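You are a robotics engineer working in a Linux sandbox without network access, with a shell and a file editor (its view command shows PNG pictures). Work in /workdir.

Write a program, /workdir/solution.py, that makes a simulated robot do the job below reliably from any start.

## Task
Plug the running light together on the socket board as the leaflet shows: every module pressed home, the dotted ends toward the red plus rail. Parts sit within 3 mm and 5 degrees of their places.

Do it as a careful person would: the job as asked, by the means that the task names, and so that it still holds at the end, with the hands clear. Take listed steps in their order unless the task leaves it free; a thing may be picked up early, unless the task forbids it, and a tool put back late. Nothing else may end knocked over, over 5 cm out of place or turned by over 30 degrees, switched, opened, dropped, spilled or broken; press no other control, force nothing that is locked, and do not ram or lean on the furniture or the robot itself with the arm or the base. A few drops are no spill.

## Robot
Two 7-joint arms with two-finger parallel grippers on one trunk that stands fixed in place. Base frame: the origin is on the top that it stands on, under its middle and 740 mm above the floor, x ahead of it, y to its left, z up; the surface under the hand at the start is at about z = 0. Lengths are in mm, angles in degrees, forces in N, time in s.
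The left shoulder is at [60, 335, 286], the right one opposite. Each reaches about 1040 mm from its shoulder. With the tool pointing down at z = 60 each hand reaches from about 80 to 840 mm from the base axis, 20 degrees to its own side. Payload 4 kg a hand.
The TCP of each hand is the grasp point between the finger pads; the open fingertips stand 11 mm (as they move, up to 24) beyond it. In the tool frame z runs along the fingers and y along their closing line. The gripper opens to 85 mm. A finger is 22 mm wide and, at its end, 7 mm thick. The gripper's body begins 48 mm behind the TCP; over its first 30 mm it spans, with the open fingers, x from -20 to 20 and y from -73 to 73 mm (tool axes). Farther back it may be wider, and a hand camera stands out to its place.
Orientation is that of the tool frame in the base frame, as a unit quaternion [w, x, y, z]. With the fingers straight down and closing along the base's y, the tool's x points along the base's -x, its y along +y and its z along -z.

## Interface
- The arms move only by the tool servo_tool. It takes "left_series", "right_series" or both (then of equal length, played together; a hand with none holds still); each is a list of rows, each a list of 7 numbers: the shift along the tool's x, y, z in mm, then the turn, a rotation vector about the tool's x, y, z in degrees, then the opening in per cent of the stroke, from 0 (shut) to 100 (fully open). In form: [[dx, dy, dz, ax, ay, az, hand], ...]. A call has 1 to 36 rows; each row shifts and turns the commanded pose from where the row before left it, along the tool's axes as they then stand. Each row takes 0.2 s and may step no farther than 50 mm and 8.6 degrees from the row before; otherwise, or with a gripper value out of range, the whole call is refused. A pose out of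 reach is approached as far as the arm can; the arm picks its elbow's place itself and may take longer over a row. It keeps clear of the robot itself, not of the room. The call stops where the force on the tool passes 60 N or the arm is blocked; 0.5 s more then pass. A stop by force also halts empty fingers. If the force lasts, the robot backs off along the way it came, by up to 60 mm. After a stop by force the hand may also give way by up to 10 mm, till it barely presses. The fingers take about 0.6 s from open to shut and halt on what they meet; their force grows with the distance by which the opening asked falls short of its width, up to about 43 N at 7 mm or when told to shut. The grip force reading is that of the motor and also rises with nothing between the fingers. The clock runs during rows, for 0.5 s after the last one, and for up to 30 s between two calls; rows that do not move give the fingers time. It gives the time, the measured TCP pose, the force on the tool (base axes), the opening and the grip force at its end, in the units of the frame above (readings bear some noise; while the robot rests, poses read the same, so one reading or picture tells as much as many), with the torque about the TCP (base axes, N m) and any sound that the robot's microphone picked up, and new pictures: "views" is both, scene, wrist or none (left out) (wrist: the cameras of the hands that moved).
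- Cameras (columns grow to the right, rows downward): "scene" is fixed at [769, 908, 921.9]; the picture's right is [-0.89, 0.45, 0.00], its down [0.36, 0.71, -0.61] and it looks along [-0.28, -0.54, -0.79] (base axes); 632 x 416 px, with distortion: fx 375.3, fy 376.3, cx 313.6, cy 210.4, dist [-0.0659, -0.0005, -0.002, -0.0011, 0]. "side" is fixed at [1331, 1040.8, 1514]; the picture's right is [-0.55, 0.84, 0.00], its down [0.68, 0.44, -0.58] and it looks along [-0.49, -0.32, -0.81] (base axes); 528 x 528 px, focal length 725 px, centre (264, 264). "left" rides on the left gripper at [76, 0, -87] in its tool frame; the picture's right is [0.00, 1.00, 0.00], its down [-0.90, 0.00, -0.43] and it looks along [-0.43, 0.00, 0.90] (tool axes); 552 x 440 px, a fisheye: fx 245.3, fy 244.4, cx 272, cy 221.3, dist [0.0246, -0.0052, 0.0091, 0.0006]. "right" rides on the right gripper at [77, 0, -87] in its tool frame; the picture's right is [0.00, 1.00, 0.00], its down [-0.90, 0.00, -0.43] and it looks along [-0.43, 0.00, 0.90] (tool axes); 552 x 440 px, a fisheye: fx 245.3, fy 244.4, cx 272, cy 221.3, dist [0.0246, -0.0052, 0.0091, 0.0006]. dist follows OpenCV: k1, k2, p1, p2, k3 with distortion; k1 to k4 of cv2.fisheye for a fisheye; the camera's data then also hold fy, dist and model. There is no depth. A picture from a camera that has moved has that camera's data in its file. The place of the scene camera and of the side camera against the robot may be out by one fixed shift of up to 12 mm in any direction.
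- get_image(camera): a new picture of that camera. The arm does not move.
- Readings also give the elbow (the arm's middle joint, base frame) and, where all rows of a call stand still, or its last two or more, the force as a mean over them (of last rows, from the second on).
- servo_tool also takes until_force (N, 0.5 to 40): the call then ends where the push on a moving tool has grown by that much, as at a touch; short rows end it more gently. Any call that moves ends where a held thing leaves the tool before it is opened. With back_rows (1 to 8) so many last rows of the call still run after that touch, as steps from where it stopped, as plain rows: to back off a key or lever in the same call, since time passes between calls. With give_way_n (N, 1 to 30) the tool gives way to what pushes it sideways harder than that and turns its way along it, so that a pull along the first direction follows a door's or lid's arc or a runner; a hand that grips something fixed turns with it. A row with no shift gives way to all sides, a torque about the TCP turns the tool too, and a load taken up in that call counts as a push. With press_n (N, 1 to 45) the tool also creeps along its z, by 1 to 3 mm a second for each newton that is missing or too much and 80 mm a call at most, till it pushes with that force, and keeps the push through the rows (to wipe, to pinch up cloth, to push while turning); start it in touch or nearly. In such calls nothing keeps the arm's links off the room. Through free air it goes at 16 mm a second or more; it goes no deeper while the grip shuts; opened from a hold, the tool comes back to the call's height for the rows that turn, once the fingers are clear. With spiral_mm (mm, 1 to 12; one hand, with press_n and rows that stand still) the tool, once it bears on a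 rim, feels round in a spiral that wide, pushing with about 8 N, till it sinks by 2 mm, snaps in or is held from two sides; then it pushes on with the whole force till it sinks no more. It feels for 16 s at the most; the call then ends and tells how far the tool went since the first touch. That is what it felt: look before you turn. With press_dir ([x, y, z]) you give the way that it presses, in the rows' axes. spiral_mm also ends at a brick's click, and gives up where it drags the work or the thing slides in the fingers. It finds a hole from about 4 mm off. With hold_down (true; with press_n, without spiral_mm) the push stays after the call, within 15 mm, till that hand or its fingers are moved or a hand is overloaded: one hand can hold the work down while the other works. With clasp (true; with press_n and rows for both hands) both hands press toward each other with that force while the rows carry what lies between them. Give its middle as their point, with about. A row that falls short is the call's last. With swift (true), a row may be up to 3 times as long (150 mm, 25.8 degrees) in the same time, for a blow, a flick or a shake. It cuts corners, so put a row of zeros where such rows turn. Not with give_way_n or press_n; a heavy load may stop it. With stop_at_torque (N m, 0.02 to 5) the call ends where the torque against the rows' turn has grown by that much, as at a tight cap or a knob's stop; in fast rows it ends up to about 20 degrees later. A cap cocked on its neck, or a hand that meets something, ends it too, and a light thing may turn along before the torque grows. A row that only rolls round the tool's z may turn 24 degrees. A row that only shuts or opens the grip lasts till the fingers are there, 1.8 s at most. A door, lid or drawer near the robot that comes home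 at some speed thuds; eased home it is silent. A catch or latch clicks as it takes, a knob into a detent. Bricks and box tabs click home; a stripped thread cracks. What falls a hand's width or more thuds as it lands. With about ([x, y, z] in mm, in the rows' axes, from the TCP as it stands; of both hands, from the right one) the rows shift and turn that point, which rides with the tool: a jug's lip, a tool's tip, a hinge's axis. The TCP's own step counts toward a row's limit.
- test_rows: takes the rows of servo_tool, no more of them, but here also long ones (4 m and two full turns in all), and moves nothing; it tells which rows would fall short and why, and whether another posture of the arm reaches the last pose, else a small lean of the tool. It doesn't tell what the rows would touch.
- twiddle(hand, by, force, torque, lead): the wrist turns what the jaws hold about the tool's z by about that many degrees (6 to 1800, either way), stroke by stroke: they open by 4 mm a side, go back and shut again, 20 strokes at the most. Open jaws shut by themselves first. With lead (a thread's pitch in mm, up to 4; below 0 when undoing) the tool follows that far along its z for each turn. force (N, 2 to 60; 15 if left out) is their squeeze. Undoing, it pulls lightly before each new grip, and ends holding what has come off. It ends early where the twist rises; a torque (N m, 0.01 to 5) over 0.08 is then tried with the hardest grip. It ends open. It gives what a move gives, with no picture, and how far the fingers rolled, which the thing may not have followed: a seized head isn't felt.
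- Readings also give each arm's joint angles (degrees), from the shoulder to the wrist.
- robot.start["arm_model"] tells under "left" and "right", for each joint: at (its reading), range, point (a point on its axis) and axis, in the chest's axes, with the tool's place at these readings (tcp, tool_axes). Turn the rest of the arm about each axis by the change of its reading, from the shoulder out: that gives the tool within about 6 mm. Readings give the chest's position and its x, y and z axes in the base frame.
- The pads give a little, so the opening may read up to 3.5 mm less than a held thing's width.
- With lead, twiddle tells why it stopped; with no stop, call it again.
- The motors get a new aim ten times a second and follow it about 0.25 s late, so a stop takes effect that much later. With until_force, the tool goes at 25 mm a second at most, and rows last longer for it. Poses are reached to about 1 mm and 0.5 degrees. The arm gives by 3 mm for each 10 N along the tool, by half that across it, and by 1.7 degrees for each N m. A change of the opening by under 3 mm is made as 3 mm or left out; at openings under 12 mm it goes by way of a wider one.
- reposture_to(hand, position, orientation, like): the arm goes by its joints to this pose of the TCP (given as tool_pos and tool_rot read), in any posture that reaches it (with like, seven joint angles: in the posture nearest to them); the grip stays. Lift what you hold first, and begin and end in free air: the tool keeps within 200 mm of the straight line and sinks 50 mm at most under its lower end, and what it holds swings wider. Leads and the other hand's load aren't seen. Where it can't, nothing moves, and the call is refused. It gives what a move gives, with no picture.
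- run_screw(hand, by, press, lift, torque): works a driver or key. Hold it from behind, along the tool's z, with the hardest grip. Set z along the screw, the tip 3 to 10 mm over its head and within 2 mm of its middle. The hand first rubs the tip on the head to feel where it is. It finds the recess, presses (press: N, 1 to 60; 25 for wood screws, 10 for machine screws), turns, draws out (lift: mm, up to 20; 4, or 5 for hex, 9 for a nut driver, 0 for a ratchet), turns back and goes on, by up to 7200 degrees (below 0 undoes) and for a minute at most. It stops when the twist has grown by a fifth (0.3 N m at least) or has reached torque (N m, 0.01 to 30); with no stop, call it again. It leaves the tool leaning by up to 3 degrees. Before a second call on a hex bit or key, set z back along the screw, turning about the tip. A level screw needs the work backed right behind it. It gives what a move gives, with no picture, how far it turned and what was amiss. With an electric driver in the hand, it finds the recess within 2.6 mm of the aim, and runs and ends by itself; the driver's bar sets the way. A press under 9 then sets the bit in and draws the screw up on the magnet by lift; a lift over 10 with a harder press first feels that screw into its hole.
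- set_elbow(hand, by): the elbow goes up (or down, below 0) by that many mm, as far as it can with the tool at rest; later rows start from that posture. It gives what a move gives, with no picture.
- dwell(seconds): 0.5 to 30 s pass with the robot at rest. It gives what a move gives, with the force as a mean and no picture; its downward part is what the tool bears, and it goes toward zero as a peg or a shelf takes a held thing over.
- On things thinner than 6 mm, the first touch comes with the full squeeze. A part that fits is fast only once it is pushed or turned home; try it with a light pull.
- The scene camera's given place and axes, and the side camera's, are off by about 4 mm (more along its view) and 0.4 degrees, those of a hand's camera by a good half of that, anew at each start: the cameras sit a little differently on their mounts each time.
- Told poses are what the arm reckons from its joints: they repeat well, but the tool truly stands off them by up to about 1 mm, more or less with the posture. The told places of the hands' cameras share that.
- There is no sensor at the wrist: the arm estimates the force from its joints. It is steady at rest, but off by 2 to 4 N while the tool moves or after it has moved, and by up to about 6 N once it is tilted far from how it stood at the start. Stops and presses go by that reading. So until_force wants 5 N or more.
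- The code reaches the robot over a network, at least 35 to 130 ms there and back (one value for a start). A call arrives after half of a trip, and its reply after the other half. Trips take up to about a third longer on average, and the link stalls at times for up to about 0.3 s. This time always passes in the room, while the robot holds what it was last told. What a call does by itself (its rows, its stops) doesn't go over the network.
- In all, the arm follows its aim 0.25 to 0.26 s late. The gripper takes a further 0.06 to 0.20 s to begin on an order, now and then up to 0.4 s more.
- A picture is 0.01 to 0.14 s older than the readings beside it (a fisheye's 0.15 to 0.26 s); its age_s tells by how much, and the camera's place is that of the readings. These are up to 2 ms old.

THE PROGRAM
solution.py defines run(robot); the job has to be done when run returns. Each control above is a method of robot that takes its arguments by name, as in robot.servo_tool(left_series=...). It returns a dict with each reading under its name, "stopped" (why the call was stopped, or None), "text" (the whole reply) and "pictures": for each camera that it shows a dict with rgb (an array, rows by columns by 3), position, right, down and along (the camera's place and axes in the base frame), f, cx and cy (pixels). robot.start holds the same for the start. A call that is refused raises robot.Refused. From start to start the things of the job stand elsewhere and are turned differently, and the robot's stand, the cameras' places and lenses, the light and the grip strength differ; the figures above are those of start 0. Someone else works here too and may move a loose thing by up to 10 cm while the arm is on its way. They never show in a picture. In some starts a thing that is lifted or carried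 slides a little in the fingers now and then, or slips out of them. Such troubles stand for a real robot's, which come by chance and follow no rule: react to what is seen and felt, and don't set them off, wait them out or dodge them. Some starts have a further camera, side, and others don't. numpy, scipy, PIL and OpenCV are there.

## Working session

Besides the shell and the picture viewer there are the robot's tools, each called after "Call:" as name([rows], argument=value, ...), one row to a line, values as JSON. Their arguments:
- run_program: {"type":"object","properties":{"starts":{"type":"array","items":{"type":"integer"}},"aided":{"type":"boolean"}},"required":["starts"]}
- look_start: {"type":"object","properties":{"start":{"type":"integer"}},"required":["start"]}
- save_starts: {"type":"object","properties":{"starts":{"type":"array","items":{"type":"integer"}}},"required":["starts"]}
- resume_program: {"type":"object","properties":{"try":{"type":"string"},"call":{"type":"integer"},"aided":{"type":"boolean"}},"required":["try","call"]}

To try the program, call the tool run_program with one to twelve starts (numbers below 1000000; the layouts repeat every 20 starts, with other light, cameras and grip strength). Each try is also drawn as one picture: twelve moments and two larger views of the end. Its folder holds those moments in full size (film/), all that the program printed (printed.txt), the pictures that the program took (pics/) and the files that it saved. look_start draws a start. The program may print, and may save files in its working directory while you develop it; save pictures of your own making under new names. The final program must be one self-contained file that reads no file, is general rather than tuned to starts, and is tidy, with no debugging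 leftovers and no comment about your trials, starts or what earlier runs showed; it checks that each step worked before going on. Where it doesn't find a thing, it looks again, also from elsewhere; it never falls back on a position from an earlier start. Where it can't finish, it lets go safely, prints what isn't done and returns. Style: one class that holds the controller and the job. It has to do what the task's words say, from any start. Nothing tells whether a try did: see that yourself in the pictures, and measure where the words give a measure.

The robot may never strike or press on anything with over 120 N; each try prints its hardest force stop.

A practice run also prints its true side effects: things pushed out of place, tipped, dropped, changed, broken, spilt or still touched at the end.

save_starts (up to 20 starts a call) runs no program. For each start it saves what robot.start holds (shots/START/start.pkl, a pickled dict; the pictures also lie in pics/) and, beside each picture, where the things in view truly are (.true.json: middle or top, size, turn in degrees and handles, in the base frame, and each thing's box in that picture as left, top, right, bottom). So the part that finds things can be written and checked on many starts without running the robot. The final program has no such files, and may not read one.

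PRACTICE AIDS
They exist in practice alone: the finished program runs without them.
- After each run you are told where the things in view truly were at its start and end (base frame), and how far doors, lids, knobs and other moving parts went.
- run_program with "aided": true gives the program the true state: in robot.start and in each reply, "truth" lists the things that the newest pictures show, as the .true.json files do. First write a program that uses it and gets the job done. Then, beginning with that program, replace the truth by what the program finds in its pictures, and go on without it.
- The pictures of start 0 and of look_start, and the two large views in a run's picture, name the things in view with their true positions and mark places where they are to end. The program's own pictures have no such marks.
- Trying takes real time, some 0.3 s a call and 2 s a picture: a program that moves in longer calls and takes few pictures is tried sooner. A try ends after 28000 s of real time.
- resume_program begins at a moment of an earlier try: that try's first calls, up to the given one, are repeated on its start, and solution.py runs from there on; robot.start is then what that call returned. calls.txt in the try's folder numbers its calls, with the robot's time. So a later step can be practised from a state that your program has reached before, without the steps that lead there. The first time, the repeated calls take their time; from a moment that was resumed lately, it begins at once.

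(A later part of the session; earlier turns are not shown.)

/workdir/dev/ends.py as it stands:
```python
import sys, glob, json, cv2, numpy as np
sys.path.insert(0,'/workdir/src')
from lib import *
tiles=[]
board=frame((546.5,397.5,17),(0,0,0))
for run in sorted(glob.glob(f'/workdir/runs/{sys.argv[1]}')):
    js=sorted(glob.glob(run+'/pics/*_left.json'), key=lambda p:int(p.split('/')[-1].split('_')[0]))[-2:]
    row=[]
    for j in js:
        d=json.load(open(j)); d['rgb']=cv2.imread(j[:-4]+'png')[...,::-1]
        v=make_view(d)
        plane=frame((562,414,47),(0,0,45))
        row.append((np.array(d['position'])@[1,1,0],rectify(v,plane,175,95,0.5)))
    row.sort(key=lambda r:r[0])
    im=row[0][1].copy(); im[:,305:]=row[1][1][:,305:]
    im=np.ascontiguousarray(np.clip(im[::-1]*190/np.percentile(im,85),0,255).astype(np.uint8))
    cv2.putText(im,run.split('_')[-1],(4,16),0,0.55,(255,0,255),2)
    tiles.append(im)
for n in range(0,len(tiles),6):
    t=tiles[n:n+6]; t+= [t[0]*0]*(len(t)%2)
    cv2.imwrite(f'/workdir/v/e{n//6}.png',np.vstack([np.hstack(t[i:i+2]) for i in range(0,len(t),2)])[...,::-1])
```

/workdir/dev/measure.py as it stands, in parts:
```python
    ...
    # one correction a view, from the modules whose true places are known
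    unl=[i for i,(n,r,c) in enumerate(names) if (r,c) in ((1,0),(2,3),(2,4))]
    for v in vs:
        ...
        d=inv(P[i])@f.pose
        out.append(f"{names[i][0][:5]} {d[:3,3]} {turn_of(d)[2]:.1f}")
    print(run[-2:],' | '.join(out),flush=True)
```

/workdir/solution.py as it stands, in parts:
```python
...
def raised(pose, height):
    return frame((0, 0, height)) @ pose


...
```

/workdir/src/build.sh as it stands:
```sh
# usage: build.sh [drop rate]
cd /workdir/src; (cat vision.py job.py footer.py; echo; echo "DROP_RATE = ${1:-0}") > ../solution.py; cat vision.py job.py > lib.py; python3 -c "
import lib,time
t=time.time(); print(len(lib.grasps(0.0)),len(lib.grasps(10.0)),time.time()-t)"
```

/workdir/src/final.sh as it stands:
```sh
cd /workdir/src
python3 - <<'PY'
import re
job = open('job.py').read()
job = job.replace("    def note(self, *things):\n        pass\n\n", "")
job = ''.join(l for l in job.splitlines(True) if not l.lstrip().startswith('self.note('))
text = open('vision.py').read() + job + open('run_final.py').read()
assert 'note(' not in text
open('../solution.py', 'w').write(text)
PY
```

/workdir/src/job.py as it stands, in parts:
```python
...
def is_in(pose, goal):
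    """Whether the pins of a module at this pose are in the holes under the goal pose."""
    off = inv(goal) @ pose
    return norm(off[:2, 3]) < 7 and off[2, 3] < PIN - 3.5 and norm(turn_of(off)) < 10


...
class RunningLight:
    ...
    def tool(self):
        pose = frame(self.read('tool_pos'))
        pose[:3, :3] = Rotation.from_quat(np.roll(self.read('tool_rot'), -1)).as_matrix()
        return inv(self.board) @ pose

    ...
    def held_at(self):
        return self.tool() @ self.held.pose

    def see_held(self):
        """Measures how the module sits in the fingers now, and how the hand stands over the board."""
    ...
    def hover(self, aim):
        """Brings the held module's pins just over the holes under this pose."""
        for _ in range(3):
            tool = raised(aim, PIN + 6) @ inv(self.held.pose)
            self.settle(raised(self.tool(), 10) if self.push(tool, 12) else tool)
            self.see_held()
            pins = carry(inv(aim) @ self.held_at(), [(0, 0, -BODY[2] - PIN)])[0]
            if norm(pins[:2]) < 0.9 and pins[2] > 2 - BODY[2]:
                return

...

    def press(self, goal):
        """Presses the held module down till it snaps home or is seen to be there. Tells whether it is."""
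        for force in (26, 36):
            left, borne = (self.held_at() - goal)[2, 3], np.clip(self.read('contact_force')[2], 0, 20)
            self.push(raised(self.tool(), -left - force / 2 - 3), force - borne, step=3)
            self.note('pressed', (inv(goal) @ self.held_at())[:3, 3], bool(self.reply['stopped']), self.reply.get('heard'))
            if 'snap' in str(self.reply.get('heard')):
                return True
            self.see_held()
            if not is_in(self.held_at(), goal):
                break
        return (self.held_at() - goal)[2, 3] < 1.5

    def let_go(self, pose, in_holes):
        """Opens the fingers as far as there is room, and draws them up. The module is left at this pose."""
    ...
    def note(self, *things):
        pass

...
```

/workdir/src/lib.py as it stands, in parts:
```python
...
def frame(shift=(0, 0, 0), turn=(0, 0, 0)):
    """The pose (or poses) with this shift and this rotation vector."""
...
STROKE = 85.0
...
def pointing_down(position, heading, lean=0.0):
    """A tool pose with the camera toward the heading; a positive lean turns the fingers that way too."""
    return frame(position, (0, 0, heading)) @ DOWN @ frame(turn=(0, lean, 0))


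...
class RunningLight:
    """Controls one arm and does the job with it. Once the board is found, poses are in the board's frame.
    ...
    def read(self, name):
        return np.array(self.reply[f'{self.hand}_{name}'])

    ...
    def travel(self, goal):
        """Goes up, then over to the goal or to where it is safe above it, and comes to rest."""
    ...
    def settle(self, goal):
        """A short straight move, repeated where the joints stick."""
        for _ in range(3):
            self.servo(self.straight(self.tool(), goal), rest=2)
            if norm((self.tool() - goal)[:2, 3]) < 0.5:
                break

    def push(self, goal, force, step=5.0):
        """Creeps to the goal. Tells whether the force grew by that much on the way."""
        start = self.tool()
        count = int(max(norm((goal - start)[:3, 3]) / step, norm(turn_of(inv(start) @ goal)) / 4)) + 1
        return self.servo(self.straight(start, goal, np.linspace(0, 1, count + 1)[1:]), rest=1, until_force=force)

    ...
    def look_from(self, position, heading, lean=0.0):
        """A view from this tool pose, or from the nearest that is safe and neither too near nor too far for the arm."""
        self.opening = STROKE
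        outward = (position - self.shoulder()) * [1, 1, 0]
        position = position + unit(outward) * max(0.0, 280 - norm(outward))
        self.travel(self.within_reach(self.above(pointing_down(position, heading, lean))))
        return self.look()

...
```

Call:
run_program(starts=[1013,2014,3015,4016,5017,6018,7019,8000,9001,10002,11003,12010])

```text
start 1013: the program ran to its end; ended at 783 s after 426 calls; force stops 0; side effects: none; picture: runs/020_start1013/film.png
truly, at the start (base frame, mm): fuse module middle [759.0, 502.0, 28.0], turned -135.0 degrees; orange resistor module middle [406.0, 221.0, 28.0], turned -135.0 degrees; brown resistor module middle [687.0, 575.0, 28.0], turned -135.0 degrees; capacitor module middle [755.0, 570.0, 28.0], turned -135.0 degrees; red lamp module middle [683.0, 642.0, 33.0], turned 45.0 degrees; link module middle [338.0, 225.0, 28.0], turned -135.0 degrees; transistor module middle [374.0, 189.0, 28.0], turned -135.0 degrees; orange resistor module middle [401.0, 289.0, 28.0], turned -135.0 degrees; brown resistor module middle [333.0, 293.0, 28.0], turned -135.0 degrees; capacitor module middle [715.0, 674.0, 28.0], turned 45.0 degrees; yellow lamp module middle [719.0, 606.0, 33.0], turned -135.0 degrees; link module middle [437.0, 253.0, 28.0], turned -135.0 degrees; transistor module middle [365.0, 325.0, 28.0], turned -135.0 degrees; orange resistor module middle [302.0, 261.0, 28.0], turned -135.0 degrees; brown resistor module middle [723.0, 538.0, 28.0], turned -135.0 degrees; capacitor module middle [651.0, 611.0, 28.0], turned -135.0 degrees
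truly, at the end (base frame, mm): fuse module middle [696.0, 471.0, 32.0], turned 45.0 degrees; orange resistor module middle [664.0, 439.0, 32.0], turned -135.0 degrees; brown resistor module middle [632.0, 407.0, 32.0], turned -135.0 degrees; capacitor module middle [562.0, 414.0, 32.0], turned -135.0 degrees; red lamp module middle [594.0, 445.0, 37.0], turned -135.0 degrees; link module middle [460.0, 388.0, 32.0], turned -135.0 degrees; transistor module middle [492.0, 420.0, 32.0], turned -135.0 degrees; orange resistor module middle [600.0, 375.0, 32.0], turned -135.0 degrees; brown resistor module middle [505.0, 280.0, 32.0], turned -135.0 degrees; capacitor module middle [499.0, 350.0, 32.0], turned -135.0 degrees; yellow lamp module middle [530.0, 382.0, 37.0], turned -135.0 degrees; link module middle [588.0, 515.0, 32.0], turned -135.0 degrees; transistor module middle [429.0, 356.0, 32.0], turned -135.0 degrees; orange resistor module middle [537.0, 312.0, 32.0], turned -135.0 degrees; brown resistor module middle [569.0, 344.0, 32.0], turned -135.0 degrees; capacitor module middle [626.0, 477.0, 32.0], turned -135.0 degrees
The running light is plugged together.

start 2014: the program ran to its end; ended at 778 s after 419 calls; force stops 0; side effects: none; picture: runs/020_start2014/film.png
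truly, at the start (base frame, mm): fuse module middle [759.0, 502.0, 28.0], turned -135.0 degrees; orange resistor module middle [406.0, 221.0, 28.0], turned -135.0 degrees; brown resistor module middle [687.0, 575.0, 28.0], turned -135.0 degrees; capacitor module middle [755.0, 570.0, 28.0], turned -135.0 degrees; red lamp module middle [683.0, 642.0, 33.0], turned 45.0 degrees; link module middle [338.0, 225.0, 28.0], turned -135.0 degrees; transistor module middle [374.0, 189.0, 28.0], turned -135.0 degrees; orange resistor module middle [401.0, 289.0, 28.0], turned -135.0 degrees; brown resistor module middle [333.0, 293.0, 28.0], turned -135.0 degrees; capacitor module middle [715.0, 674.0, 28.0], turned 45.0 degrees; yellow lamp module middle [719.0, 606.0, 33.0], turned -135.0 degrees; link module middle [437.0, 253.0, 28.0], turned -135.0 degrees; transistor module middle [365.0, 325.0, 28.0], turned -135.0 degrees; orange resistor module middle [302.0, 261.0, 28.0], turned -135.0 degrees; brown resistor module middle [723.0, 538.0, 28.0], turned -135.0 degrees; capacitor module middle [651.0, 611.0, 28.0], turned -135.0 degrees
truly, at the end (base frame, mm): fuse module middle [696.0, 471.0, 32.0], turned 45.0 degrees; orange resistor module middle [664.0, 439.0, 32.0], turned -135.0 degrees; brown resistor module middle [632.0, 407.0, 32.0], turned -135.0 degrees; capacitor module middle [562.0, 414.0, 32.0], turned -135.0 degrees; red lamp module middle [594.0, 445.0, 37.0], turned -135.0 degrees; link module middle [460.0, 388.0, 32.0], turned -135.0 degrees; transistor module middle [492.0, 420.0, 32.0], turned -135.0 degrees; orange resistor module middle [600.0, 375.0, 32.0], turned -135.0 degrees; brown resistor module middle [505.0, 280.0, 32.0],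 turned -135.0 degrees; capacitor module middle [499.0, 350.0, 32.0], turned -135.0 degrees; yellow lamp module middle [530.0, 382.0, 37.0], turned -135.0 degrees; link module middle [587.0, 516.0, 32.0], turned -135.0 degrees; transistor module middle [429.0, 356.0, 32.0], turned -135.0 degrees; orange resistor module middle [536.0, 312.0, 32.0], turned -135.0 degrees; brown resistor module middle [569.0, 344.0, 32.0], turned -135.0 degrees; capacitor module middle [626.0, 477.0, 32.0], turned -135.0 degrees
The running light is plugged together.

start 3015: the program ran to its end; ended at 766 s after 427 calls; force stops 0; side effects: none; picture: runs/020_start3015/film.png
truly, at the start (base frame, mm): fuse module middle [759.0, 502.0, 28.0], turned -135.0 degrees; orange resistor module middle [406.0, 221.0, 28.0], turned -135.0 degrees; brown resistor module middle [687.0, 575.0, 28.0], turned -135.0 degrees; capacitor module middle [755.0, 570.0, 28.0], turned -135.0 degrees; red lamp module middle [683.0, 642.0, 33.0], turned 45.0 degrees; link module middle [338.0, 225.0, 28.0], turned -135.0 degrees; transistor module middle [374.0, 189.0, 28.0], turned -135.0 degrees; orange resistor module middle [401.0, 289.0, 28.0], turned -135.0 degrees; brown resistor module middle [333.0, 293.0, 28.0], turned -135.0 degrees; capacitor module middle [715.0, 674.0, 28.0], turned 45.0 degrees; yellow lamp module middle [719.0, 606.0, 33.0], turned -135.0 degrees; link module middle [437.0, 253.0, 28.0], turned -135.0 degrees; transistor module middle [365.0, 325.0, 28.0], turned -135.0 degrees; orange resistor module middle [302.0, 261.0, 28.0], turned -135.0 degrees; brown resistor module middle [723.0, 538.0, 28.0], turned -135.0 degrees; capacitor module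 middle [651.0, 611.0, 28.0], turned -135.0 degrees
truly, at the end (base frame, mm): fuse module middle [696.0, 471.0, 32.0], turned -135.0 degrees; orange resistor module middle [664.0, 439.0, 32.0], turned -135.0 degrees; brown resistor module middle [632.0, 407.0, 32.0], turned -135.0 degrees; capacitor module middle [562.0, 414.0, 32.0], turned -135.0 degrees; red lamp module middle [594.0, 445.0, 37.0], turned -135.0 degrees; link module middle [460.0, 388.0, 32.0], turned -135.0 degrees; transistor module middle [492.0, 420.0, 32.0], turned -135.0 degrees; orange resistor module middle [600.0, 375.0, 32.0], turned -135.0 degrees; brown resistor module middle [505.0, 280.0, 32.0], turned -135.0 degrees; capacitor module middle [499.0, 350.0, 32.0], turned -135.0 degrees; yellow lamp module middle [530.0, 382.0, 37.0], turned -135.0 degrees; link module middle [588.0, 516.0, 32.0], turned -135.0 degrees; transistor module middle [429.0, 356.0, 32.0], turned -135.0 degrees; orange resistor module middle [537.0, 312.0, 32.0], turned -135.0 degrees; brown resistor module middle [568.0, 344.0, 32.0], turned -135.0 degrees; capacitor module middle [626.0, 477.0, 32.0], turned -135.0 degrees
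The running light is plugged together.

start 4016: the program ran to its end; ended at 775 s after 413 calls; force stops 0; side effects: none; picture: runs/020_start4016/film.png
truly, at the start (base frame, mm): fuse module middle [759.0, 502.0, 28.0], turned -135.0 degrees; orange resistor module middle [406.0, 221.0, 28.0], turned -135.0 degrees; brown resistor module middle [687.0, 575.0, 28.0], turned -135.0 degrees; capacitor module middle [755.0, 570.0, 28.0], turned -135.0 degrees; red lamp module middle [683.0, 642.0, 33.0], turned 45.0 degrees; link module middle [338.0, 225.0, 28.0], turned -135.0 degrees; transistor module middle [374.0, 189.0, 28.0], turned -135.0 degrees; orange resistor module middle [401.0, 289.0, 28.0], turned -135.0 degrees; brown resistor module middle [333.0, 293.0, 28.0], turned -135.0 degrees; capacitor module middle [715.0, 674.0, 28.0], turned 45.0 degrees; yellow lamp module middle [719.0, 606.0, 33.0], turned -135.0 degrees; link module middle [437.0, 253.0, 28.0], turned -135.0 degrees; transistor module middle [365.0, 325.0, 28.0], turned -135.0 degrees; orange resistor module middle [302.0, 261.0, 28.0], turned -135.0 degrees; brown resistor module middle [723.0, 538.0, 28.0], turned -135.0 degrees; capacitor module middle [651.0, 611.0, 28.0], turned -135.0 degrees
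truly, at the end (base frame, mm): fuse module middle [696.0, 471.0, 32.0], turned 45.0 degrees; orange resistor module middle [664.0, 439.0, 32.0], turned -135.0 degrees; brown resistor module middle [632.0, 407.0, 32.0], turned -135.0 degrees; capacitor module middle [562.0, 414.0, 32.0], turned -135.0 degrees; red lamp module middle [594.0, 446.0, 37.0], turned -135.0 degrees; link module middle [460.0, 388.0, 32.0], turned -135.0 degrees; transistor module middle [492.0, 420.0, 32.0], turned -135.0 degrees; orange resistor module middle [600.0, 375.0, 32.0], turned -135.0 degrees; brown resistor module middle [505.0, 280.0, 32.0], turned -135.0 degrees; capacitor module middle [499.0, 350.0, 32.0], turned -135.0 degrees; yellow lamp module middle [530.0, 382.0, 37.0], turned -135.0 degrees; link module middle [588.0, 515.0, 32.0], turned -135.0 degrees; transistor module middle [429.0, 356.0, 32.0], turned -135.0 degrees; orange resistor module middle [537.0, 312.0, 32.0], turned -135.0 degrees; brown resistor module middle [569.0, 344.0, 32.0], turned -135.0 degrees; capacitor module middle [626.0, 477.0, 32.0], turned -135.0 degrees
The running light is plugged together.

start 5017: the program ran to its end; ended at 920 s after 486 calls; force stops 0; side effects: none; picture: runs/020_start5017/film.png
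truly, at the start (base frame, mm): fuse module middle [759.0, 502.0, 28.0], turned -135.0 degrees; orange resistor module middle [406.0, 221.0, 28.0], turned -135.0 degrees; brown resistor module middle [687.0, 575.0, 28.0], turned -135.0 degrees; capacitor module middle [755.0, 570.0, 28.0], turned -135.0 degrees; red lamp module middle [683.0, 642.0, 33.0], turned 45.0 degrees; link module middle [338.0, 225.0, 28.0], turned -135.0 degrees; transistor module middle [374.0, 189.0, 28.0], turned -135.0 degrees; orange resistor module middle [401.0, 289.0, 28.0], turned -135.0 degrees; brown resistor module middle [333.0, 293.0, 28.0], turned -135.0 degrees; capacitor module middle [715.0, 674.0, 28.0], turned 45.0 degrees; yellow lamp module middle [719.0, 606.0, 33.0], turned -135.0 degrees; link module middle [437.0, 253.0, 28.0], turned -135.0 degrees; transistor module middle [365.0, 325.0, 28.0], turned -135.0 degrees; orange resistor module middle [302.0, 261.0, 28.0], turned -135.0 degrees; brown resistor module middle [723.0, 538.0, 28.0], turned -135.0 degrees; capacitor module middle [651.0, 611.0, 28.0], turned -135.0 degrees
truly, at the end (base frame, mm): fuse module middle [696.0, 471.0, 32.0], turned -135.0 degrees; orange resistor module middle [664.0, 439.0, 32.0], turned -135.0 degrees; brown resistor module middle [632.0, 407.0, 32.0], turned 45.0 degrees; capacitor module middle [562.0, 414.0, 32.0], turned -135.0 degrees; red lamp module middle [594.0, 445.0, 37.0], turned -135.0 degrees; link module middle [460.0, 388.0, 32.0], turned -135.0 degrees; transistor module middle [492.0, 420.0, 32.0], turned -135.0 degrees; orange resistor module middle [600.0, 375.0, 33.0], turned -135.0 degrees; brown resistor module middle [505.0, 280.0, 32.0],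 turned -135.0 degrees; capacitor module middle [499.0, 350.0, 32.0], turned -135.0 degrees; yellow lamp module middle [530.0, 382.0, 37.0], turned -135.0 degrees; link module middle [588.0, 515.0, 32.0], turned -135.0 degrees; transistor module middle [429.0, 356.0, 32.0], turned -135.0 degrees; orange resistor module middle [537.0, 312.0, 32.0], turned -135.0 degrees; brown resistor module middle [569.0, 344.0, 32.0], turned -135.0 degrees; capacitor module middle [626.0, 477.0, 32.0], turned -135.0 degrees
Setback: stopped in row 1 (left hand): the held thing left the tool; the commanded pose is now the measured one.
Setback: stopped in row 10 (left hand): the held thing left the tool; the commanded pose is now the measured one.
The running light is plugged together.

start 6018: the program ran to its end; ended at 786 s after 434 calls; force stops 0; side effects: none; picture: runs/020_start6018/film.png
truly, at the start (base frame, mm): fuse module middle [759.0, 502.0, 28.0], turned -135.0 degrees; orange resistor module middle [406.0, 221.0, 28.0], turned -135.0 degrees; brown resistor module middle [687.0, 575.0, 28.0], turned -135.0 degrees; capacitor module middle [755.0, 570.0, 28.0], turned -135.0 degrees; red lamp module middle [683.0, 642.0, 33.0], turned 45.0 degrees; link module middle [338.0, 225.0, 28.0], turned -135.0 degrees; transistor module middle [374.0, 189.0, 28.0], turned -135.0 degrees; orange resistor module middle [401.0, 289.0, 28.0], turned -135.0 degrees; brown resistor module middle [333.0, 293.0, 28.0], turned -135.0 degrees; capacitor module middle [715.0, 674.0, 28.0], turned 45.0 degrees; yellow lamp module middle [719.0, 606.0, 33.0], turned -135.0 degrees; link module middle [437.0, 253.0, 28.0], turned -135.0 degrees; transistor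 module middle [365.0, 325.0, 28.0], turned -135.0 degrees; orange resistor module middle [302.0, 261.0, 28.0], turned -135.0 degrees; brown resistor module middle [723.0, 538.0, 28.0], turned -135.0 degrees; capacitor module middle [651.0, 611.0, 28.0], turned -135.0 degrees
truly, at the end (base frame, mm): fuse module middle [696.0, 471.0, 32.0], turned 45.0 degrees; orange resistor module middle [664.0, 439.0, 32.0], turned -135.0 degrees; brown resistor module middle [632.0, 407.0, 32.0], turned -135.0 degrees; capacitor module middle [562.0, 414.0, 32.0], turned -135.0 degrees; red lamp module middle [594.0, 445.0, 37.0], turned -135.0 degrees; link module middle [460.0, 388.0, 32.0], turned -135.0 degrees; transistor module middle [492.0, 420.0, 32.0], turned -135.0 degrees; orange resistor module middle [600.0, 375.0, 32.0], turned -135.0 degrees; brown resistor module middle [505.0, 280.0, 32.0], turned -135.0 degrees; capacitor module middle [499.0, 350.0, 32.0], turned -135.0 degrees; yellow lamp module middle [530.0, 382.0, 37.0], turned -135.0 degrees; link module middle [588.0, 515.0, 32.0], turned -135.0 degrees; transistor module middle [429.0, 356.0, 32.0], turned -135.0 degrees; orange resistor module middle [537.0, 312.0, 32.0], turned -135.0 degrees; brown resistor module middle [569.0, 344.0, 32.0], turned -135.0 degrees; capacitor module middle [626.0, 477.0, 32.0], turned -135.0 degrees
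The running light is plugged together.

start 7019: the program ran to its end; ended at 751 s after 409 calls; force stops 0; side effects: none; picture: runs/020_start7019/film.png
truly, at the start (base frame, mm): fuse module middle [759.0, 502.0, 28.0], turned -135.0 degrees; orange resistor module middle [406.0, 221.0, 28.0], turned -135.0 degrees; brown resistor module middle [687.0, 575.0, 28.0], turned -135.0 degrees; capacitor module middle [755.0, 570.0, 28.0], turned -135.0 degrees; red lamp module middle [683.0, 642.0, 33.0], turned 45.0 degrees; link module middle [338.0, 225.0, 28.0], turned -135.0 degrees; transistor module middle [374.0, 189.0, 28.0], turned -135.0 degrees; orange resistor module middle [401.0, 289.0, 28.0], turned -135.0 degrees; brown resistor module middle [333.0, 293.0, 28.0], turned -135.0 degrees; capacitor module middle [715.0, 674.0, 28.0], turned 45.0 degrees; yellow lamp module middle [719.0, 606.0, 33.0], turned -135.0 degrees; link module middle [437.0, 253.0, 28.0], turned -135.0 degrees; transistor module middle [365.0, 325.0, 28.0], turned -135.0 degrees; orange resistor module middle [302.0, 261.0, 28.0], turned -135.0 degrees; brown resistor module middle [723.0, 538.0, 28.0], turned -135.0 degrees; capacitor module middle [651.0, 611.0, 28.0], turned -135.0 degrees
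truly, at the end (base frame, mm): fuse module middle [696.0, 471.0, 32.0], turned 45.0 degrees; orange resistor module middle [664.0, 439.0, 32.0], turned -135.0 degrees; brown resistor module middle [632.0, 407.0, 32.0], turned -135.0 degrees; capacitor module middle [562.0, 414.0, 32.0], turned -135.0 degrees; red lamp module middle [594.0, 445.0, 37.0], turned -135.0 degrees; link module middle [460.0, 388.0, 32.0], turned -135.0 degrees; transistor module middle [492.0, 420.0, 32.0], turned -135.0 degrees; orange resistor module middle [600.0, 375.0, 32.0], turned -135.0 degrees; brown resistor module middle [505.0, 280.0, 32.0], turned -135.0 degrees; capacitor module middle [498.0, 350.0, 32.0], turned -135.0 degrees; yellow lamp module middle [531.0, 382.0, 37.0], turned -135.0 degrees; link module middle [588.0, 516.0, 32.0], turned -135.0 degrees; transistor module middle [429.0, 356.0, 32.0], turned -135.0 degrees; orange resistor module middle [537.0, 312.0, 32.0], turned -135.0 degrees; brown resistor module middle [569.0, 344.0, 32.0], turned -135.0 degrees; capacitor module middle [626.0, 477.0, 32.0], turned -135.0 degrees
The running light is plugged together.

start 8000: the program ran to its end; ended at 759 s after 422 calls; force stops 0; side effects: none; picture: runs/020_start8000/film.png
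truly, at the start (base frame, mm): fuse module middle [759.0, 502.0, 28.0], turned -135.0 degrees; orange resistor module middle [406.0, 221.0, 28.0], turned -135.0 degrees; brown resistor module middle [687.0, 575.0, 28.0], turned -135.0 degrees; capacitor module middle [755.0, 570.0, 28.0], turned -135.0 degrees; red lamp module middle [683.0, 642.0, 33.0], turned 45.0 degrees; link module middle [338.0, 225.0, 28.0], turned -135.0 degrees; transistor module middle [374.0, 189.0, 28.0], turned -135.0 degrees; orange resistor module middle [401.0, 289.0, 28.0], turned -135.0 degrees; brown resistor module middle [333.0, 293.0, 28.0], turned -135.0 degrees; capacitor module middle [715.0, 674.0, 28.0], turned 45.0 degrees; yellow lamp module middle [719.0, 606.0, 33.0], turned -135.0 degrees; link module middle [437.0, 253.0, 28.0], turned -135.0 degrees; transistor module middle [365.0, 325.0, 28.0], turned -135.0 degrees; orange resistor module middle [302.0, 261.0, 28.0], turned -135.0 degrees; brown resistor module middle [723.0, 538.0, 28.0], turned -135.0 degrees; capacitor module middle [651.0, 611.0, 28.0], turned -135.0 degrees
truly, at the end (base frame, mm): fuse module middle [696.0, 471.0, 32.0], turned 45.0 degrees; orange resistor module middle [664.0, 439.0, 32.0], turned -135.0 degrees; brown resistor module middle [632.0, 407.0, 32.0], turned -135.0 degrees; capacitor module middle [562.0, 414.0, 32.0], turned -135.0 degrees; red lamp module middle [594.0, 446.0, 37.0], turned -135.0 degrees; link module middle [460.0, 388.0, 32.0], turned -135.0 degrees; transistor module middle [492.0, 420.0, 32.0], turned -135.0 degrees; orange resistor module middle [600.0, 375.0, 32.0], turned -135.0 degrees; brown resistor module middle [505.0, 280.0, 32.0],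 turned -135.0 degrees; capacitor module middle [499.0, 350.0, 32.0], turned -135.0 degrees; yellow lamp module middle [530.0, 382.0, 37.0], turned -135.0 degrees; link module middle [588.0, 515.0, 32.0], turned -135.0 degrees; transistor module middle [429.0, 356.0, 32.0], turned -135.0 degrees; orange resistor module middle [537.0, 312.0, 32.0], turned -135.0 degrees; brown resistor module middle [569.0, 344.0, 32.0], turned -135.0 degrees; capacitor module middle [626.0, 477.0, 32.0], turned -135.0 degrees
The running light is plugged together.

start 9001: the program ran to its end; ended at 781 s after 435 calls; force stops 0; side effects: none; picture: runs/020_start9001/film.png
truly, at the start (base frame, mm): fuse module middle [759.0, 502.0, 28.0], turned -135.0 degrees; orange resistor module middle [406.0, 221.0, 28.0], turned -135.0 degrees; brown resistor module middle [687.0, 575.0, 28.0], turned -135.0 degrees; capacitor module middle [755.0, 570.0, 28.0], turned -135.0 degrees; red lamp module middle [683.0, 642.0, 33.0], turned 45.0 degrees; link module middle [338.0, 225.0, 28.0], turned -135.0 degrees; transistor module middle [374.0, 189.0, 28.0], turned -135.0 degrees; orange resistor module middle [401.0, 289.0, 28.0], turned -135.0 degrees; brown resistor module middle [333.0, 293.0, 28.0], turned -135.0 degrees; capacitor module middle [715.0, 674.0, 28.0], turned 45.0 degrees; yellow lamp module middle [719.0, 606.0, 33.0], turned -135.0 degrees; link module middle [437.0, 253.0, 28.0], turned -135.0 degrees; transistor module middle [365.0, 325.0, 28.0], turned -135.0 degrees; orange resistor module middle [302.0, 261.0, 28.0], turned -135.0 degrees; brown resistor module middle [723.0, 538.0, 28.0], turned -135.0 degrees; capacitor module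 middle [651.0, 611.0, 28.0], turned -135.0 degrees
truly, at the end (base frame, mm): fuse module middle [696.0, 471.0, 32.0], turned 45.0 degrees; orange resistor module middle [664.0, 439.0, 32.0], turned -135.0 degrees; brown resistor module middle [632.0, 407.0, 32.0], turned -135.0 degrees; capacitor module middle [562.0, 414.0, 32.0], turned -135.0 degrees; red lamp module middle [594.0, 445.0, 37.0], turned -135.0 degrees; link module middle [460.0, 388.0, 32.0], turned -135.0 degrees; transistor module middle [492.0, 420.0, 32.0], turned -135.0 degrees; orange resistor module middle [600.0, 376.0, 32.0], turned -135.0 degrees; brown resistor module middle [505.0, 280.0, 32.0], turned -135.0 degrees; capacitor module middle [499.0, 350.0, 32.0], turned -135.0 degrees; yellow lamp module middle [530.0, 382.0, 37.0], turned -135.0 degrees; link module middle [588.0, 515.0, 32.0], turned -135.0 degrees; transistor module middle [429.0, 356.0, 32.0], turned -135.0 degrees; orange resistor module middle [537.0, 312.0, 32.0], turned -135.0 degrees; brown resistor module middle [569.0, 343.0, 32.0], turned -135.0 degrees; capacitor module middle [626.0, 477.0, 32.0], turned -135.0 degrees
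The running light is plugged together.

start 10002: the program ran to its end; ended at 769 s after 424 calls; force stops 0; side effects: none; picture: runs/020_start10002/film.png
truly, at the start (base frame, mm): fuse module middle [759.0, 502.0, 28.0], turned -135.0 degrees; orange resistor module middle [406.0, 221.0, 28.0], turned -135.0 degrees; brown resistor module middle [687.0, 575.0, 28.0], turned -135.0 degrees; capacitor module middle [755.0, 570.0, 28.0], turned -135.0 degrees; red lamp module middle [683.0, 642.0, 33.0], turned 45.0 degrees; link module middle [338.0, 225.0, 28.0], turned -135.0 degrees; transistor module middle [374.0, 189.0, 28.0], turned -135.0 degrees; orange resistor module middle [401.0, 289.0, 28.0], turned -135.0 degrees; brown resistor module middle [333.0, 293.0, 28.0], turned -135.0 degrees; capacitor module middle [715.0, 674.0, 28.0], turned 45.0 degrees; yellow lamp module middle [719.0, 606.0, 33.0], turned -135.0 degrees; link module middle [437.0, 253.0, 28.0], turned -135.0 degrees; transistor module middle [365.0, 325.0, 28.0], turned -135.0 degrees; orange resistor module middle [302.0, 261.0, 28.0], turned -135.0 degrees; brown resistor module middle [723.0, 538.0, 28.0], turned -135.0 degrees; capacitor module middle [651.0, 611.0, 28.0], turned -135.0 degrees
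truly, at the end (base frame, mm): fuse module middle [696.0, 471.0, 32.0], turned -135.0 degrees; orange resistor module middle [664.0, 439.0, 32.0], turned -135.0 degrees; brown resistor module middle [632.0, 407.0, 32.0], turned -135.0 degrees; capacitor module middle [562.0, 414.0, 32.0], turned -135.0 degrees; red lamp module middle [594.0, 445.0, 37.0], turned -135.0 degrees; link module middle [460.0, 388.0, 32.0], turned -135.0 degrees; transistor module middle [492.0, 420.0, 32.0], turned -135.0 degrees; orange resistor module middle [600.0, 375.0, 32.0], turned -135.0 degrees; brown resistor module middle [505.0, 280.0, 32.0], turned -135.0 degrees; capacitor module middle [498.0, 350.0, 32.0], turned -135.0 degrees; yellow lamp module middle [530.0, 382.0, 37.0], turned -135.0 degrees; link module middle [588.0, 515.0, 32.0], turned -135.0 degrees; transistor module middle [429.0, 356.0, 32.0], turned -135.0 degrees; orange resistor module middle [537.0, 312.0, 32.0], turned -135.0 degrees; brown resistor module middle [569.0, 344.0, 32.0], turned -135.0 degrees; capacitor module middle [626.0, 477.0, 32.0], turned -135.0 degrees
The running light is plugged together.

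start 11003: the program ran to its end; ended at 774 s after 433 calls; force stops 0; side effects: none; picture: runs/020_start11003/film.png
truly, at the start (base frame, mm): fuse module middle [759.0, 502.0, 28.0], turned -135.0 degrees; orange resistor module middle [406.0, 221.0, 28.0], turned -135.0 degrees; brown resistor module middle [687.0, 575.0, 28.0], turned -135.0 degrees; capacitor module middle [755.0, 570.0, 28.0], turned -135.0 degrees; red lamp module middle [683.0, 642.0, 33.0], turned 45.0 degrees; link module middle [338.0, 225.0, 28.0], turned -135.0 degrees; transistor module middle [374.0, 189.0, 28.0], turned -135.0 degrees; orange resistor module middle [401.0, 289.0, 28.0], turned -135.0 degrees; brown resistor module middle [333.0, 293.0, 28.0], turned -135.0 degrees; capacitor module middle [715.0, 674.0, 28.0], turned 45.0 degrees; yellow lamp module middle [719.0, 606.0, 33.0], turned -135.0 degrees; link module middle [437.0, 253.0, 28.0], turned -135.0 degrees; transistor module middle [365.0, 325.0, 28.0], turned -135.0 degrees; orange resistor module middle [302.0, 261.0, 28.0], turned -135.0 degrees; brown resistor module middle [723.0, 538.0, 28.0], turned -135.0 degrees; capacitor module middle [651.0, 611.0, 28.0], turned -135.0 degrees
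truly, at the end (base frame, mm): fuse module middle [696.0, 471.0, 32.0], turned 45.0 degrees; orange resistor module middle [664.0, 439.0, 32.0], turned -135.0 degrees; brown resistor module middle [632.0, 407.0, 32.0], turned -135.0 degrees; capacitor module middle [562.0, 414.0, 32.0], turned -135.0 degrees; red lamp module middle [594.0, 445.0, 37.0], turned -135.0 degrees; link module middle [460.0, 388.0, 32.0], turned -135.0 degrees; transistor module middle [492.0, 420.0, 32.0], turned -135.0 degrees; orange resistor module middle [600.0, 375.0, 32.0], turned -135.0 degrees; brown resistor module middle [505.0, 280.0, 32.0], turned -135.0 degrees; capacitor module middle [499.0, 350.0, 32.0], turned -135.0 degrees; yellow lamp module middle [531.0, 382.0, 37.0], turned -135.0 degrees; link module middle [588.0, 516.0, 32.0], turned -135.0 degrees; transistor module middle [429.0, 356.0, 32.0], turned -135.0 degrees; orange resistor module middle [537.0, 312.0, 32.0], turned -135.0 degrees; brown resistor module middle [569.0, 344.0, 32.0], turned -135.0 degrees; capacitor module middle [626.0, 477.0, 32.0], turned -135.0 degrees
Setback: the capacitor has not gone home.
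The running light is plugged together.

start 12010: the program ran to its end; ended at 775 s after 433 calls; force stops 0; side effects: none; picture: runs/020_start12010/film.png
truly, at the start (base frame, mm): fuse module middle [759.0, 502.0, 28.0], turned -135.0 degrees; orange resistor module middle [406.0, 221.0, 28.0], turned -135.0 degrees; brown resistor module middle [687.0, 575.0, 28.0], turned -135.0 degrees; capacitor module middle [755.0, 570.0, 28.0], turned -135.0 degrees; red lamp module middle [683.0, 642.0, 33.0], turned 45.0 degrees; link module middle [338.0, 225.0, 28.0], turned -135.0 degrees; transistor module middle [374.0, 189.0, 28.0], turned -135.0 degrees; orange resistor module middle [401.0, 289.0, 28.0], turned -135.0 degrees; brown resistor module middle [333.0, 293.0, 28.0], turned -135.0 degrees; capacitor module middle [715.0, 674.0, 28.0], turned 45.0 degrees; yellow lamp module middle [719.0, 606.0, 33.0], turned -135.0 degrees; link module middle [437.0, 253.0, 28.0], turned -135.0 degrees; transistor module middle [365.0, 325.0, 28.0], turned -135.0 degrees; orange resistor module middle [302.0, 261.0, 28.0], turned -135.0 degrees; brown resistor module middle [723.0, 538.0, 28.0], turned -135.0 degrees; capacitor module middle [651.0, 611.0, 28.0], turned -135.0 degrees
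truly, at the end (base frame, mm): fuse module middle [696.0, 471.0, 32.0], turned -135.0 degrees; orange resistor module middle [664.0, 439.0, 32.0], turned -135.0 degrees; brown resistor module middle [632.0, 407.0, 32.0], turned -135.0 degrees; capacitor module middle [562.0, 414.0, 32.0], turned -135.0 degrees; red lamp module middle [594.0, 445.0, 37.0], turned -135.0 degrees; link module middle [460.0, 388.0, 32.0], turned -135.0 degrees; transistor module middle [492.0, 420.0, 32.0], turned -135.0 degrees; orange resistor module middle [600.0, 375.0, 32.0], turned -135.0 degrees; brown resistor module middle [505.0, 280.0, 32.0], turned -135.0 degrees; capacitor module middle [499.0, 350.0, 32.0], turned -135.0 degrees; yellow lamp module middle [530.0, 382.0, 37.0], turned -135.0 degrees; link module middle [588.0, 515.0, 32.0], turned -135.0 degrees; transistor module middle [428.0, 357.0, 32.0], turned -135.0 degrees; orange resistor module middle [537.0, 312.0, 32.0], turned -135.0 degrees; brown resistor module middle [569.0, 344.0, 32.0], turned -135.0 degrees; capacitor module middle [626.0, 477.0, 32.0], turned -135.0 degrees
The running light is plugged together.
```

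```bash
cd /workdir; sed -i 's/if (r,c) in ((1,0),(2,3),(2,4))/if (r,c) in ((0,3),(1,0),(2,3),(2,4))/; s/print(run\[-2:\]/print(run.split("start")[1]/' dev/measure.py; OMP_NUM_THREADS=1 python3 dev/measure.py '020_*' | tr -s ' '; python3 dev/ends.py '020_*'; python3 -c "
import cv2,numpy as np
a=np.hstack([cv2.imread('v/e0.png'),cv2.imread('v/e1.png')]); cv2.imwrite('v/a.png',cv2.resize(a,None,fx=.56,fy=.56,interpolation=cv2.INTER_AREA))"; cmp solution.py src/final_020.py && cmp solution.py runs/020_start1013/solution.py && echo same
```

```text
10002 orang [ 0.1 -0.2 -0. ] 0.0 | green [-0. 0.1 0.1] 0.2 | link [0.1 0.3 0.1] -0.4 | trans [-0. 0.1 -0. ] -0.1
1013 orang [ 0.1 -0.1 0.2] 0.3 | green [ 0.2 0.2 -0.2] 0.1 | link [0. 0.1 0.1] 0.3 | trans [ 0. 0.3 -0. ] 0.1
11003 orang [0.1 0. 0.1] -0.2 | green [ 0.2 -0.1 -0. ] -0.3 | link [-0.2 0. 0.1] -0.1 | trans [-0.2 0.3 -0.1] -0.4
12010 orang [ 0.1 -0.2 0.2] -0.0 | green [ 0. 0.2 -0.1] 0.3 | link [ 0.1 -0.2 0.2] 0.1 | trans [ 0.1 0. -0.1] 0.2
2014 orang [0.1 0. 0.1] -0.1 | green [ 0.2 -0. -0.1] -0.2 | link [-0.1 -0.3 0.2] -0.1 | trans [ 0. 0.4 -0.3] 0.2
3015 orang [ 0.1 -0.3 0.2] 0.0 | green [0. 0. 0.1] 0.2 | link [-0. 0.3 -0.1] -0.1 | trans [-0. 0.3 -0.3] 0.7
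4016 orang [ 0.1 -0.1 -0. ] -0.2 | green [ 0.1 0. -0. ] -0.1 | link [-0.1 0. 0.1] -0.1 | trans [-0.1 0.1 -0.1] -0.1
5017 orang [0.2 0.3 1. ] -0.2 | green [ 0.1 -0. 0.2] 0.2 | link [-0. 0.2 0.1] -0.2 | trans [-0.1 0.2 -0.1] -0.1
6018 orang [ 0. 0. -0.] -0.4 | green [0.1 0.1 0. ] -0.1 | link [-0.1 -0.1 0.1] -0.1 | trans [-0.1 0.2 -0. ] -0.3
7019 orang [ 0. -0. 0.1] -0.2 | green [ 0.1 0.3 -0.1] 0.4 | link [ 0. -0.3 0.2] -0.2 | trans [-0.1 0.3 -0. ] 0.0
8000 orang [ 0. -0.2 0. ] -0.2 | green [-0. 0. 0.1] -0.1 | link [ 0. -0.2 0.1] -0.1 | trans [-0.1 -0. -0.2] 0.0
9001 orang [-0. -0.1 0.1] 0.1 | green [ 0.1 -0.3 -0.3] 0.2 | link [ 0.1 -0.1 0.2] 0.0 | trans [ 0.1 0.2 -0.1] -0.0
same
```

View /workdir/v/a.png

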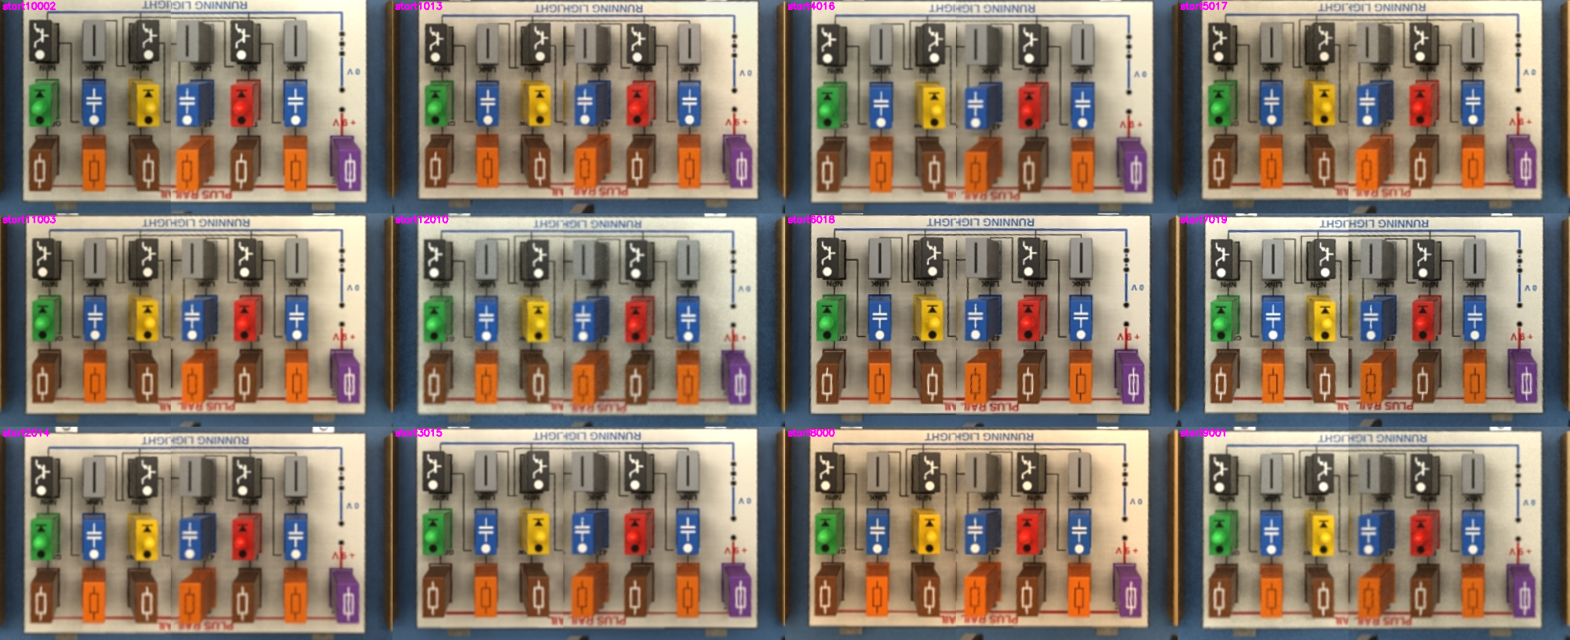

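```bash
cd /workdir; echo "presses:"; grep -h " pressed " runs/01[3-9]*/notes.txt | awk '{print $(NF-1), $NF}' | sort | uniq -c; grep -A2 -E " pressed .*None" runs/01[4-9]*/notes.txt | grep -vE "^--" | sed 's/runs.//; s/.notes.txt.//; s/_start/_/' | tr -s ' ' | cut -c1-90 | head -40
sed -e 's/^    out=\[\]/    out=[]; unl=range(19)/' -e 's/        out.append(f/        if d[2,3]>0.6: out.append(f/' -e 's/^    print(run.*/    if out: print(run[14:],out,flush=True)/' -e 's/{names\[i\]\[0\]\[:5\]}/{names[i]}/' dev/measure.py > dev/measure2.py
(OMP_NUM_THREADS=1 python3 dev/measure2.py '01[3-6]_*' > v/m1.txt 2>&1 & OMP_NUM_THREADS=1 python3 dev/measure2.py '01[7-9]_*' > v/m2.txt 2>&1; OMP_NUM_THREADS=1 python3 dev/measure2.py '020_*' >> v/m2.txt 2>&1; wait); cat v/m1.txt v/m2.txt | tr -s ' ' | cut -c1-160 | head -40
```

```text
presses:
      1 False None
     14 False snap
      7 True None
    575 True snap
014_15843 v98 pressed [-0.37 1.62 3.29] True None
014_15843 v99 held [-0.25 1.45 -1.71] [-0.42 -0.03 0.01] 0.43 0.91 0.01 [-0.07 0.02]
014_15846 v99 pressed [-0.05 0.56 -0.27] True snap
015_24635 v77 pressed [-0.01 1.88 1.71] True None
015_24635 v78 held [-0. 1.25 4.45] [-1.74 0.02 0.02] 0.44 0.87 0.24 [0.02 0.1 ]
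015_24635 v78 FREE [-0.1 -0.3 2.42] [-4.15 -0.02 0.03] 0.56 0.98
Traceback (most recent call last):
 File "/workdir/dev/measure2.py", line 27, in <module>
 pts=np.array([P[idx[k]][:3,3] for k in ok]); px=project(v,np.array([f[k].pose[:3,3] for k in ok]))
 ~~~~~~~^^^^^^^^^^^^^^^^^^^^^^^^^^^^^^^^^^^^^^^^^^^
 File "/workdir/src/lib.py", line 144, in project
 q = (points - view.pose[:3, 3]) @ view.pose[:3, :3]
 ~~~~~~~^~~~~~~~~~~~~~~~~~
ValueError: operands could not be broadcast together with shapes (0,) (3,) 
018_start52 ["('transistor', 2, 4) [-0.1 0.7 1.1] 0.2"]
020_start5017 ["('orange resistor', 0, 3) [0.2 0.3 1. ] -0.2"]
```

```bash
cd /workdir; (cat src/lib.py; cat <<'EOF'


def run(robot):
    job = RunningLight(robot)
    job.board = frame((562.2, 413.8, 17), (0, 0, -135))
    job.opening = 12.0
    job.travel(pointing_down((0, 54, 70), -90))
    job.settle(pointing_down((0, 54, 62), -90))
    for force in (20, 38):
        job.push(pointing_down((0, 54, 35), -90), force, step=3)
        print(job.reply['text'][:200].replace('\n', ' '), job.reply.get('heard'), job.read('contact_force'))
        job.settle(pointing_down((0, 54, 62), -90))
    job.opening = STROKE
    job.settle(pointing_down((0, 54, 120), -90))
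    job.look_from((90, 35, 130), -90)
    job.look_from((-90, 35, 130), -90)
    job.travel(pointing_down((-60, -200, 280), -90))
EOF
) > solution.py
```

```text
(no output)
```

Call:
resume_program(try="020_start5017", call=486)

```text
start 5017: the program ran to its end; ended at 951 s after 16 calls; force stops 0; side effects: none; picture: runs/021_start5017/film.png
truly, at the start (base frame, mm): fuse module middle [759.0, 502.0, 28.0], turned -135.0 degrees; orange resistor module middle [406.0, 221.0, 28.0], turned -135.0 degrees; brown resistor module middle [687.0, 575.0, 28.0], turned -135.0 degrees; capacitor module middle [755.0, 570.0, 28.0], turned -135.0 degrees; red lamp module middle [683.0, 642.0, 33.0], turned 45.0 degrees; link module middle [338.0, 225.0, 28.0], turned -135.0 degrees; transistor module middle [374.0, 189.0, 28.0], turned -135.0 degrees; orange resistor module middle [401.0, 289.0, 28.0], turned -135.0 degrees; brown resistor module middle [333.0, 293.0, 28.0], turned -135.0 degrees; capacitor module middle [715.0, 674.0, 28.0], turned 45.0 degrees; yellow lamp module middle [719.0, 606.0, 33.0], turned -135.0 degrees; link module middle [437.0, 253.0, 28.0], turned -135.0 degrees; transistor module middle [365.0, 325.0, 28.0], turned -135.0 degrees; orange resistor module middle [302.0, 261.0, 28.0], turned -135.0 degrees; brown resistor module middle [723.0, 538.0, 28.0], turned -135.0 degrees; capacitor module middle [651.0, 611.0, 28.0], turned -135.0 degrees
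truly, at the end (base frame, mm): fuse module middle [696.0, 471.0, 32.0], turned -135.0 degrees; orange resistor module middle [664.0, 439.0, 32.0], turned -135.0 degrees; brown resistor module middle [632.0, 407.0, 32.0], turned 45.0 degrees; capacitor module middle [562.0, 414.0, 32.0], turned -135.0 degrees; red lamp module middle [594.0, 445.0, 37.0], turned -135.0 degrees; link module middle [460.0, 388.0, 32.0], turned -135.0 degrees; transistor module middle [492.0, 420.0, 32.0], turned -135.0 degrees; orange resistor module middle [601.0, 375.0, 32.0], turned -135.0 degrees; brown resistor module middle [505.0, 280.0, 32.0], turned -135.0 degrees; capacitor module middle [499.0, 350.0, 32.0], turned -135.0 degrees; yellow lamp module middle [530.0, 382.0, 37.0], turned -135.0 degrees; link module middle [588.0, 515.0, 32.0], turned -135.0 degrees; transistor module middle [429.0, 356.0, 32.0], turned -135.0 degrees; orange resistor module middle [537.0, 312.0, 32.0], turned -135.0 degrees; brown resistor module middle [569.0, 344.0, 32.0], turned -135.0 degrees; capacitor module middle [626.0, 477.0, 32.0], turned -135.0 degrees
time: 928.1 left_tool_pos: [601.2, 376.3, 78.3] left_tool_rot: [0.0, 0.381, 0.925, -0.002] left_contact_force: [-0.8, 1.7, -1.4] left_moment: [-0.02, -0.17, 0.1] left_opening: 11.6 left_grasp_force: 0 None [-0.8  1.7 -1.4]
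time: 933.3 left_tool_pos: [600.7, 376.2, 77.8] left_tool_rot: [0.0, 0.383, 0.924, -0.002] left_contact_force: [-1.6, 1.3, 2.5] left_moment: [0.1, -0.01, -0.02] left_opening: 11.6 left_grasp_force: 0. None [-1.6  1.3  2.5]
```

```bash
cd /workdir; cp src/final_020.py solution.py; OMP_NUM_THREADS=1 python3 dev/measure.py '021_*' | tr -s ' '
```

```text
5017 orang [ 0.1 0.2 -0. ] 0.1 | green [0.1 0. 0.2] 0.6 | link [-0. 0.2 0.1] 0.1 | trans [-0.1 0.2 -0. ] 0.3
```

```bash
cd /workdir/src; python3 - <<'EOF'
j = open('job.py').read()
old = j[j.index("    def press(self, goal):"):j.index("            self.see_held()\n            if not is_in(self.held_at(), goal):")]
new = '''    def press(self, goal):
        """Presses the held module down till it snaps home or is seen to be there. Tells whether it is."""
        def bear_down(force):
            left, borne = (self.held_at() - goal)[2, 3], np.clip(self.read('contact_force')[2], 0, 20)
            self.push(raised(self.tool(), -left - force / 2 - 3), force - borne, step=3)
            self.note('pressed', (inv(goal) @ self.held_at())[:3, 3], bool(self.reply['stopped']), self.reply.get('heard'))

        for force in (26, 36):
            bear_down(force)
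            if 'snap' in str(self.reply.get('heard')):
                # The snap may come just before the module meets the board.
                bear_down(26)
                return True
'''
open('job.py', 'w').write(j.replace(old, new))
EOF
sh build.sh 0 >/dev/null; sh final.sh; cp ../solution.py final_022.py; diff final_020.py final_022.py
```

```text
1235c1235
<         for force in (26, 36):
---
>         def bear_down(force):
1237a1238,1240
> 
>         for force in (26, 36):
>             bear_down(force)
1238a1242,1243
>                 # The snap may come just before the module meets the board.
>                 bear_down(26)
```

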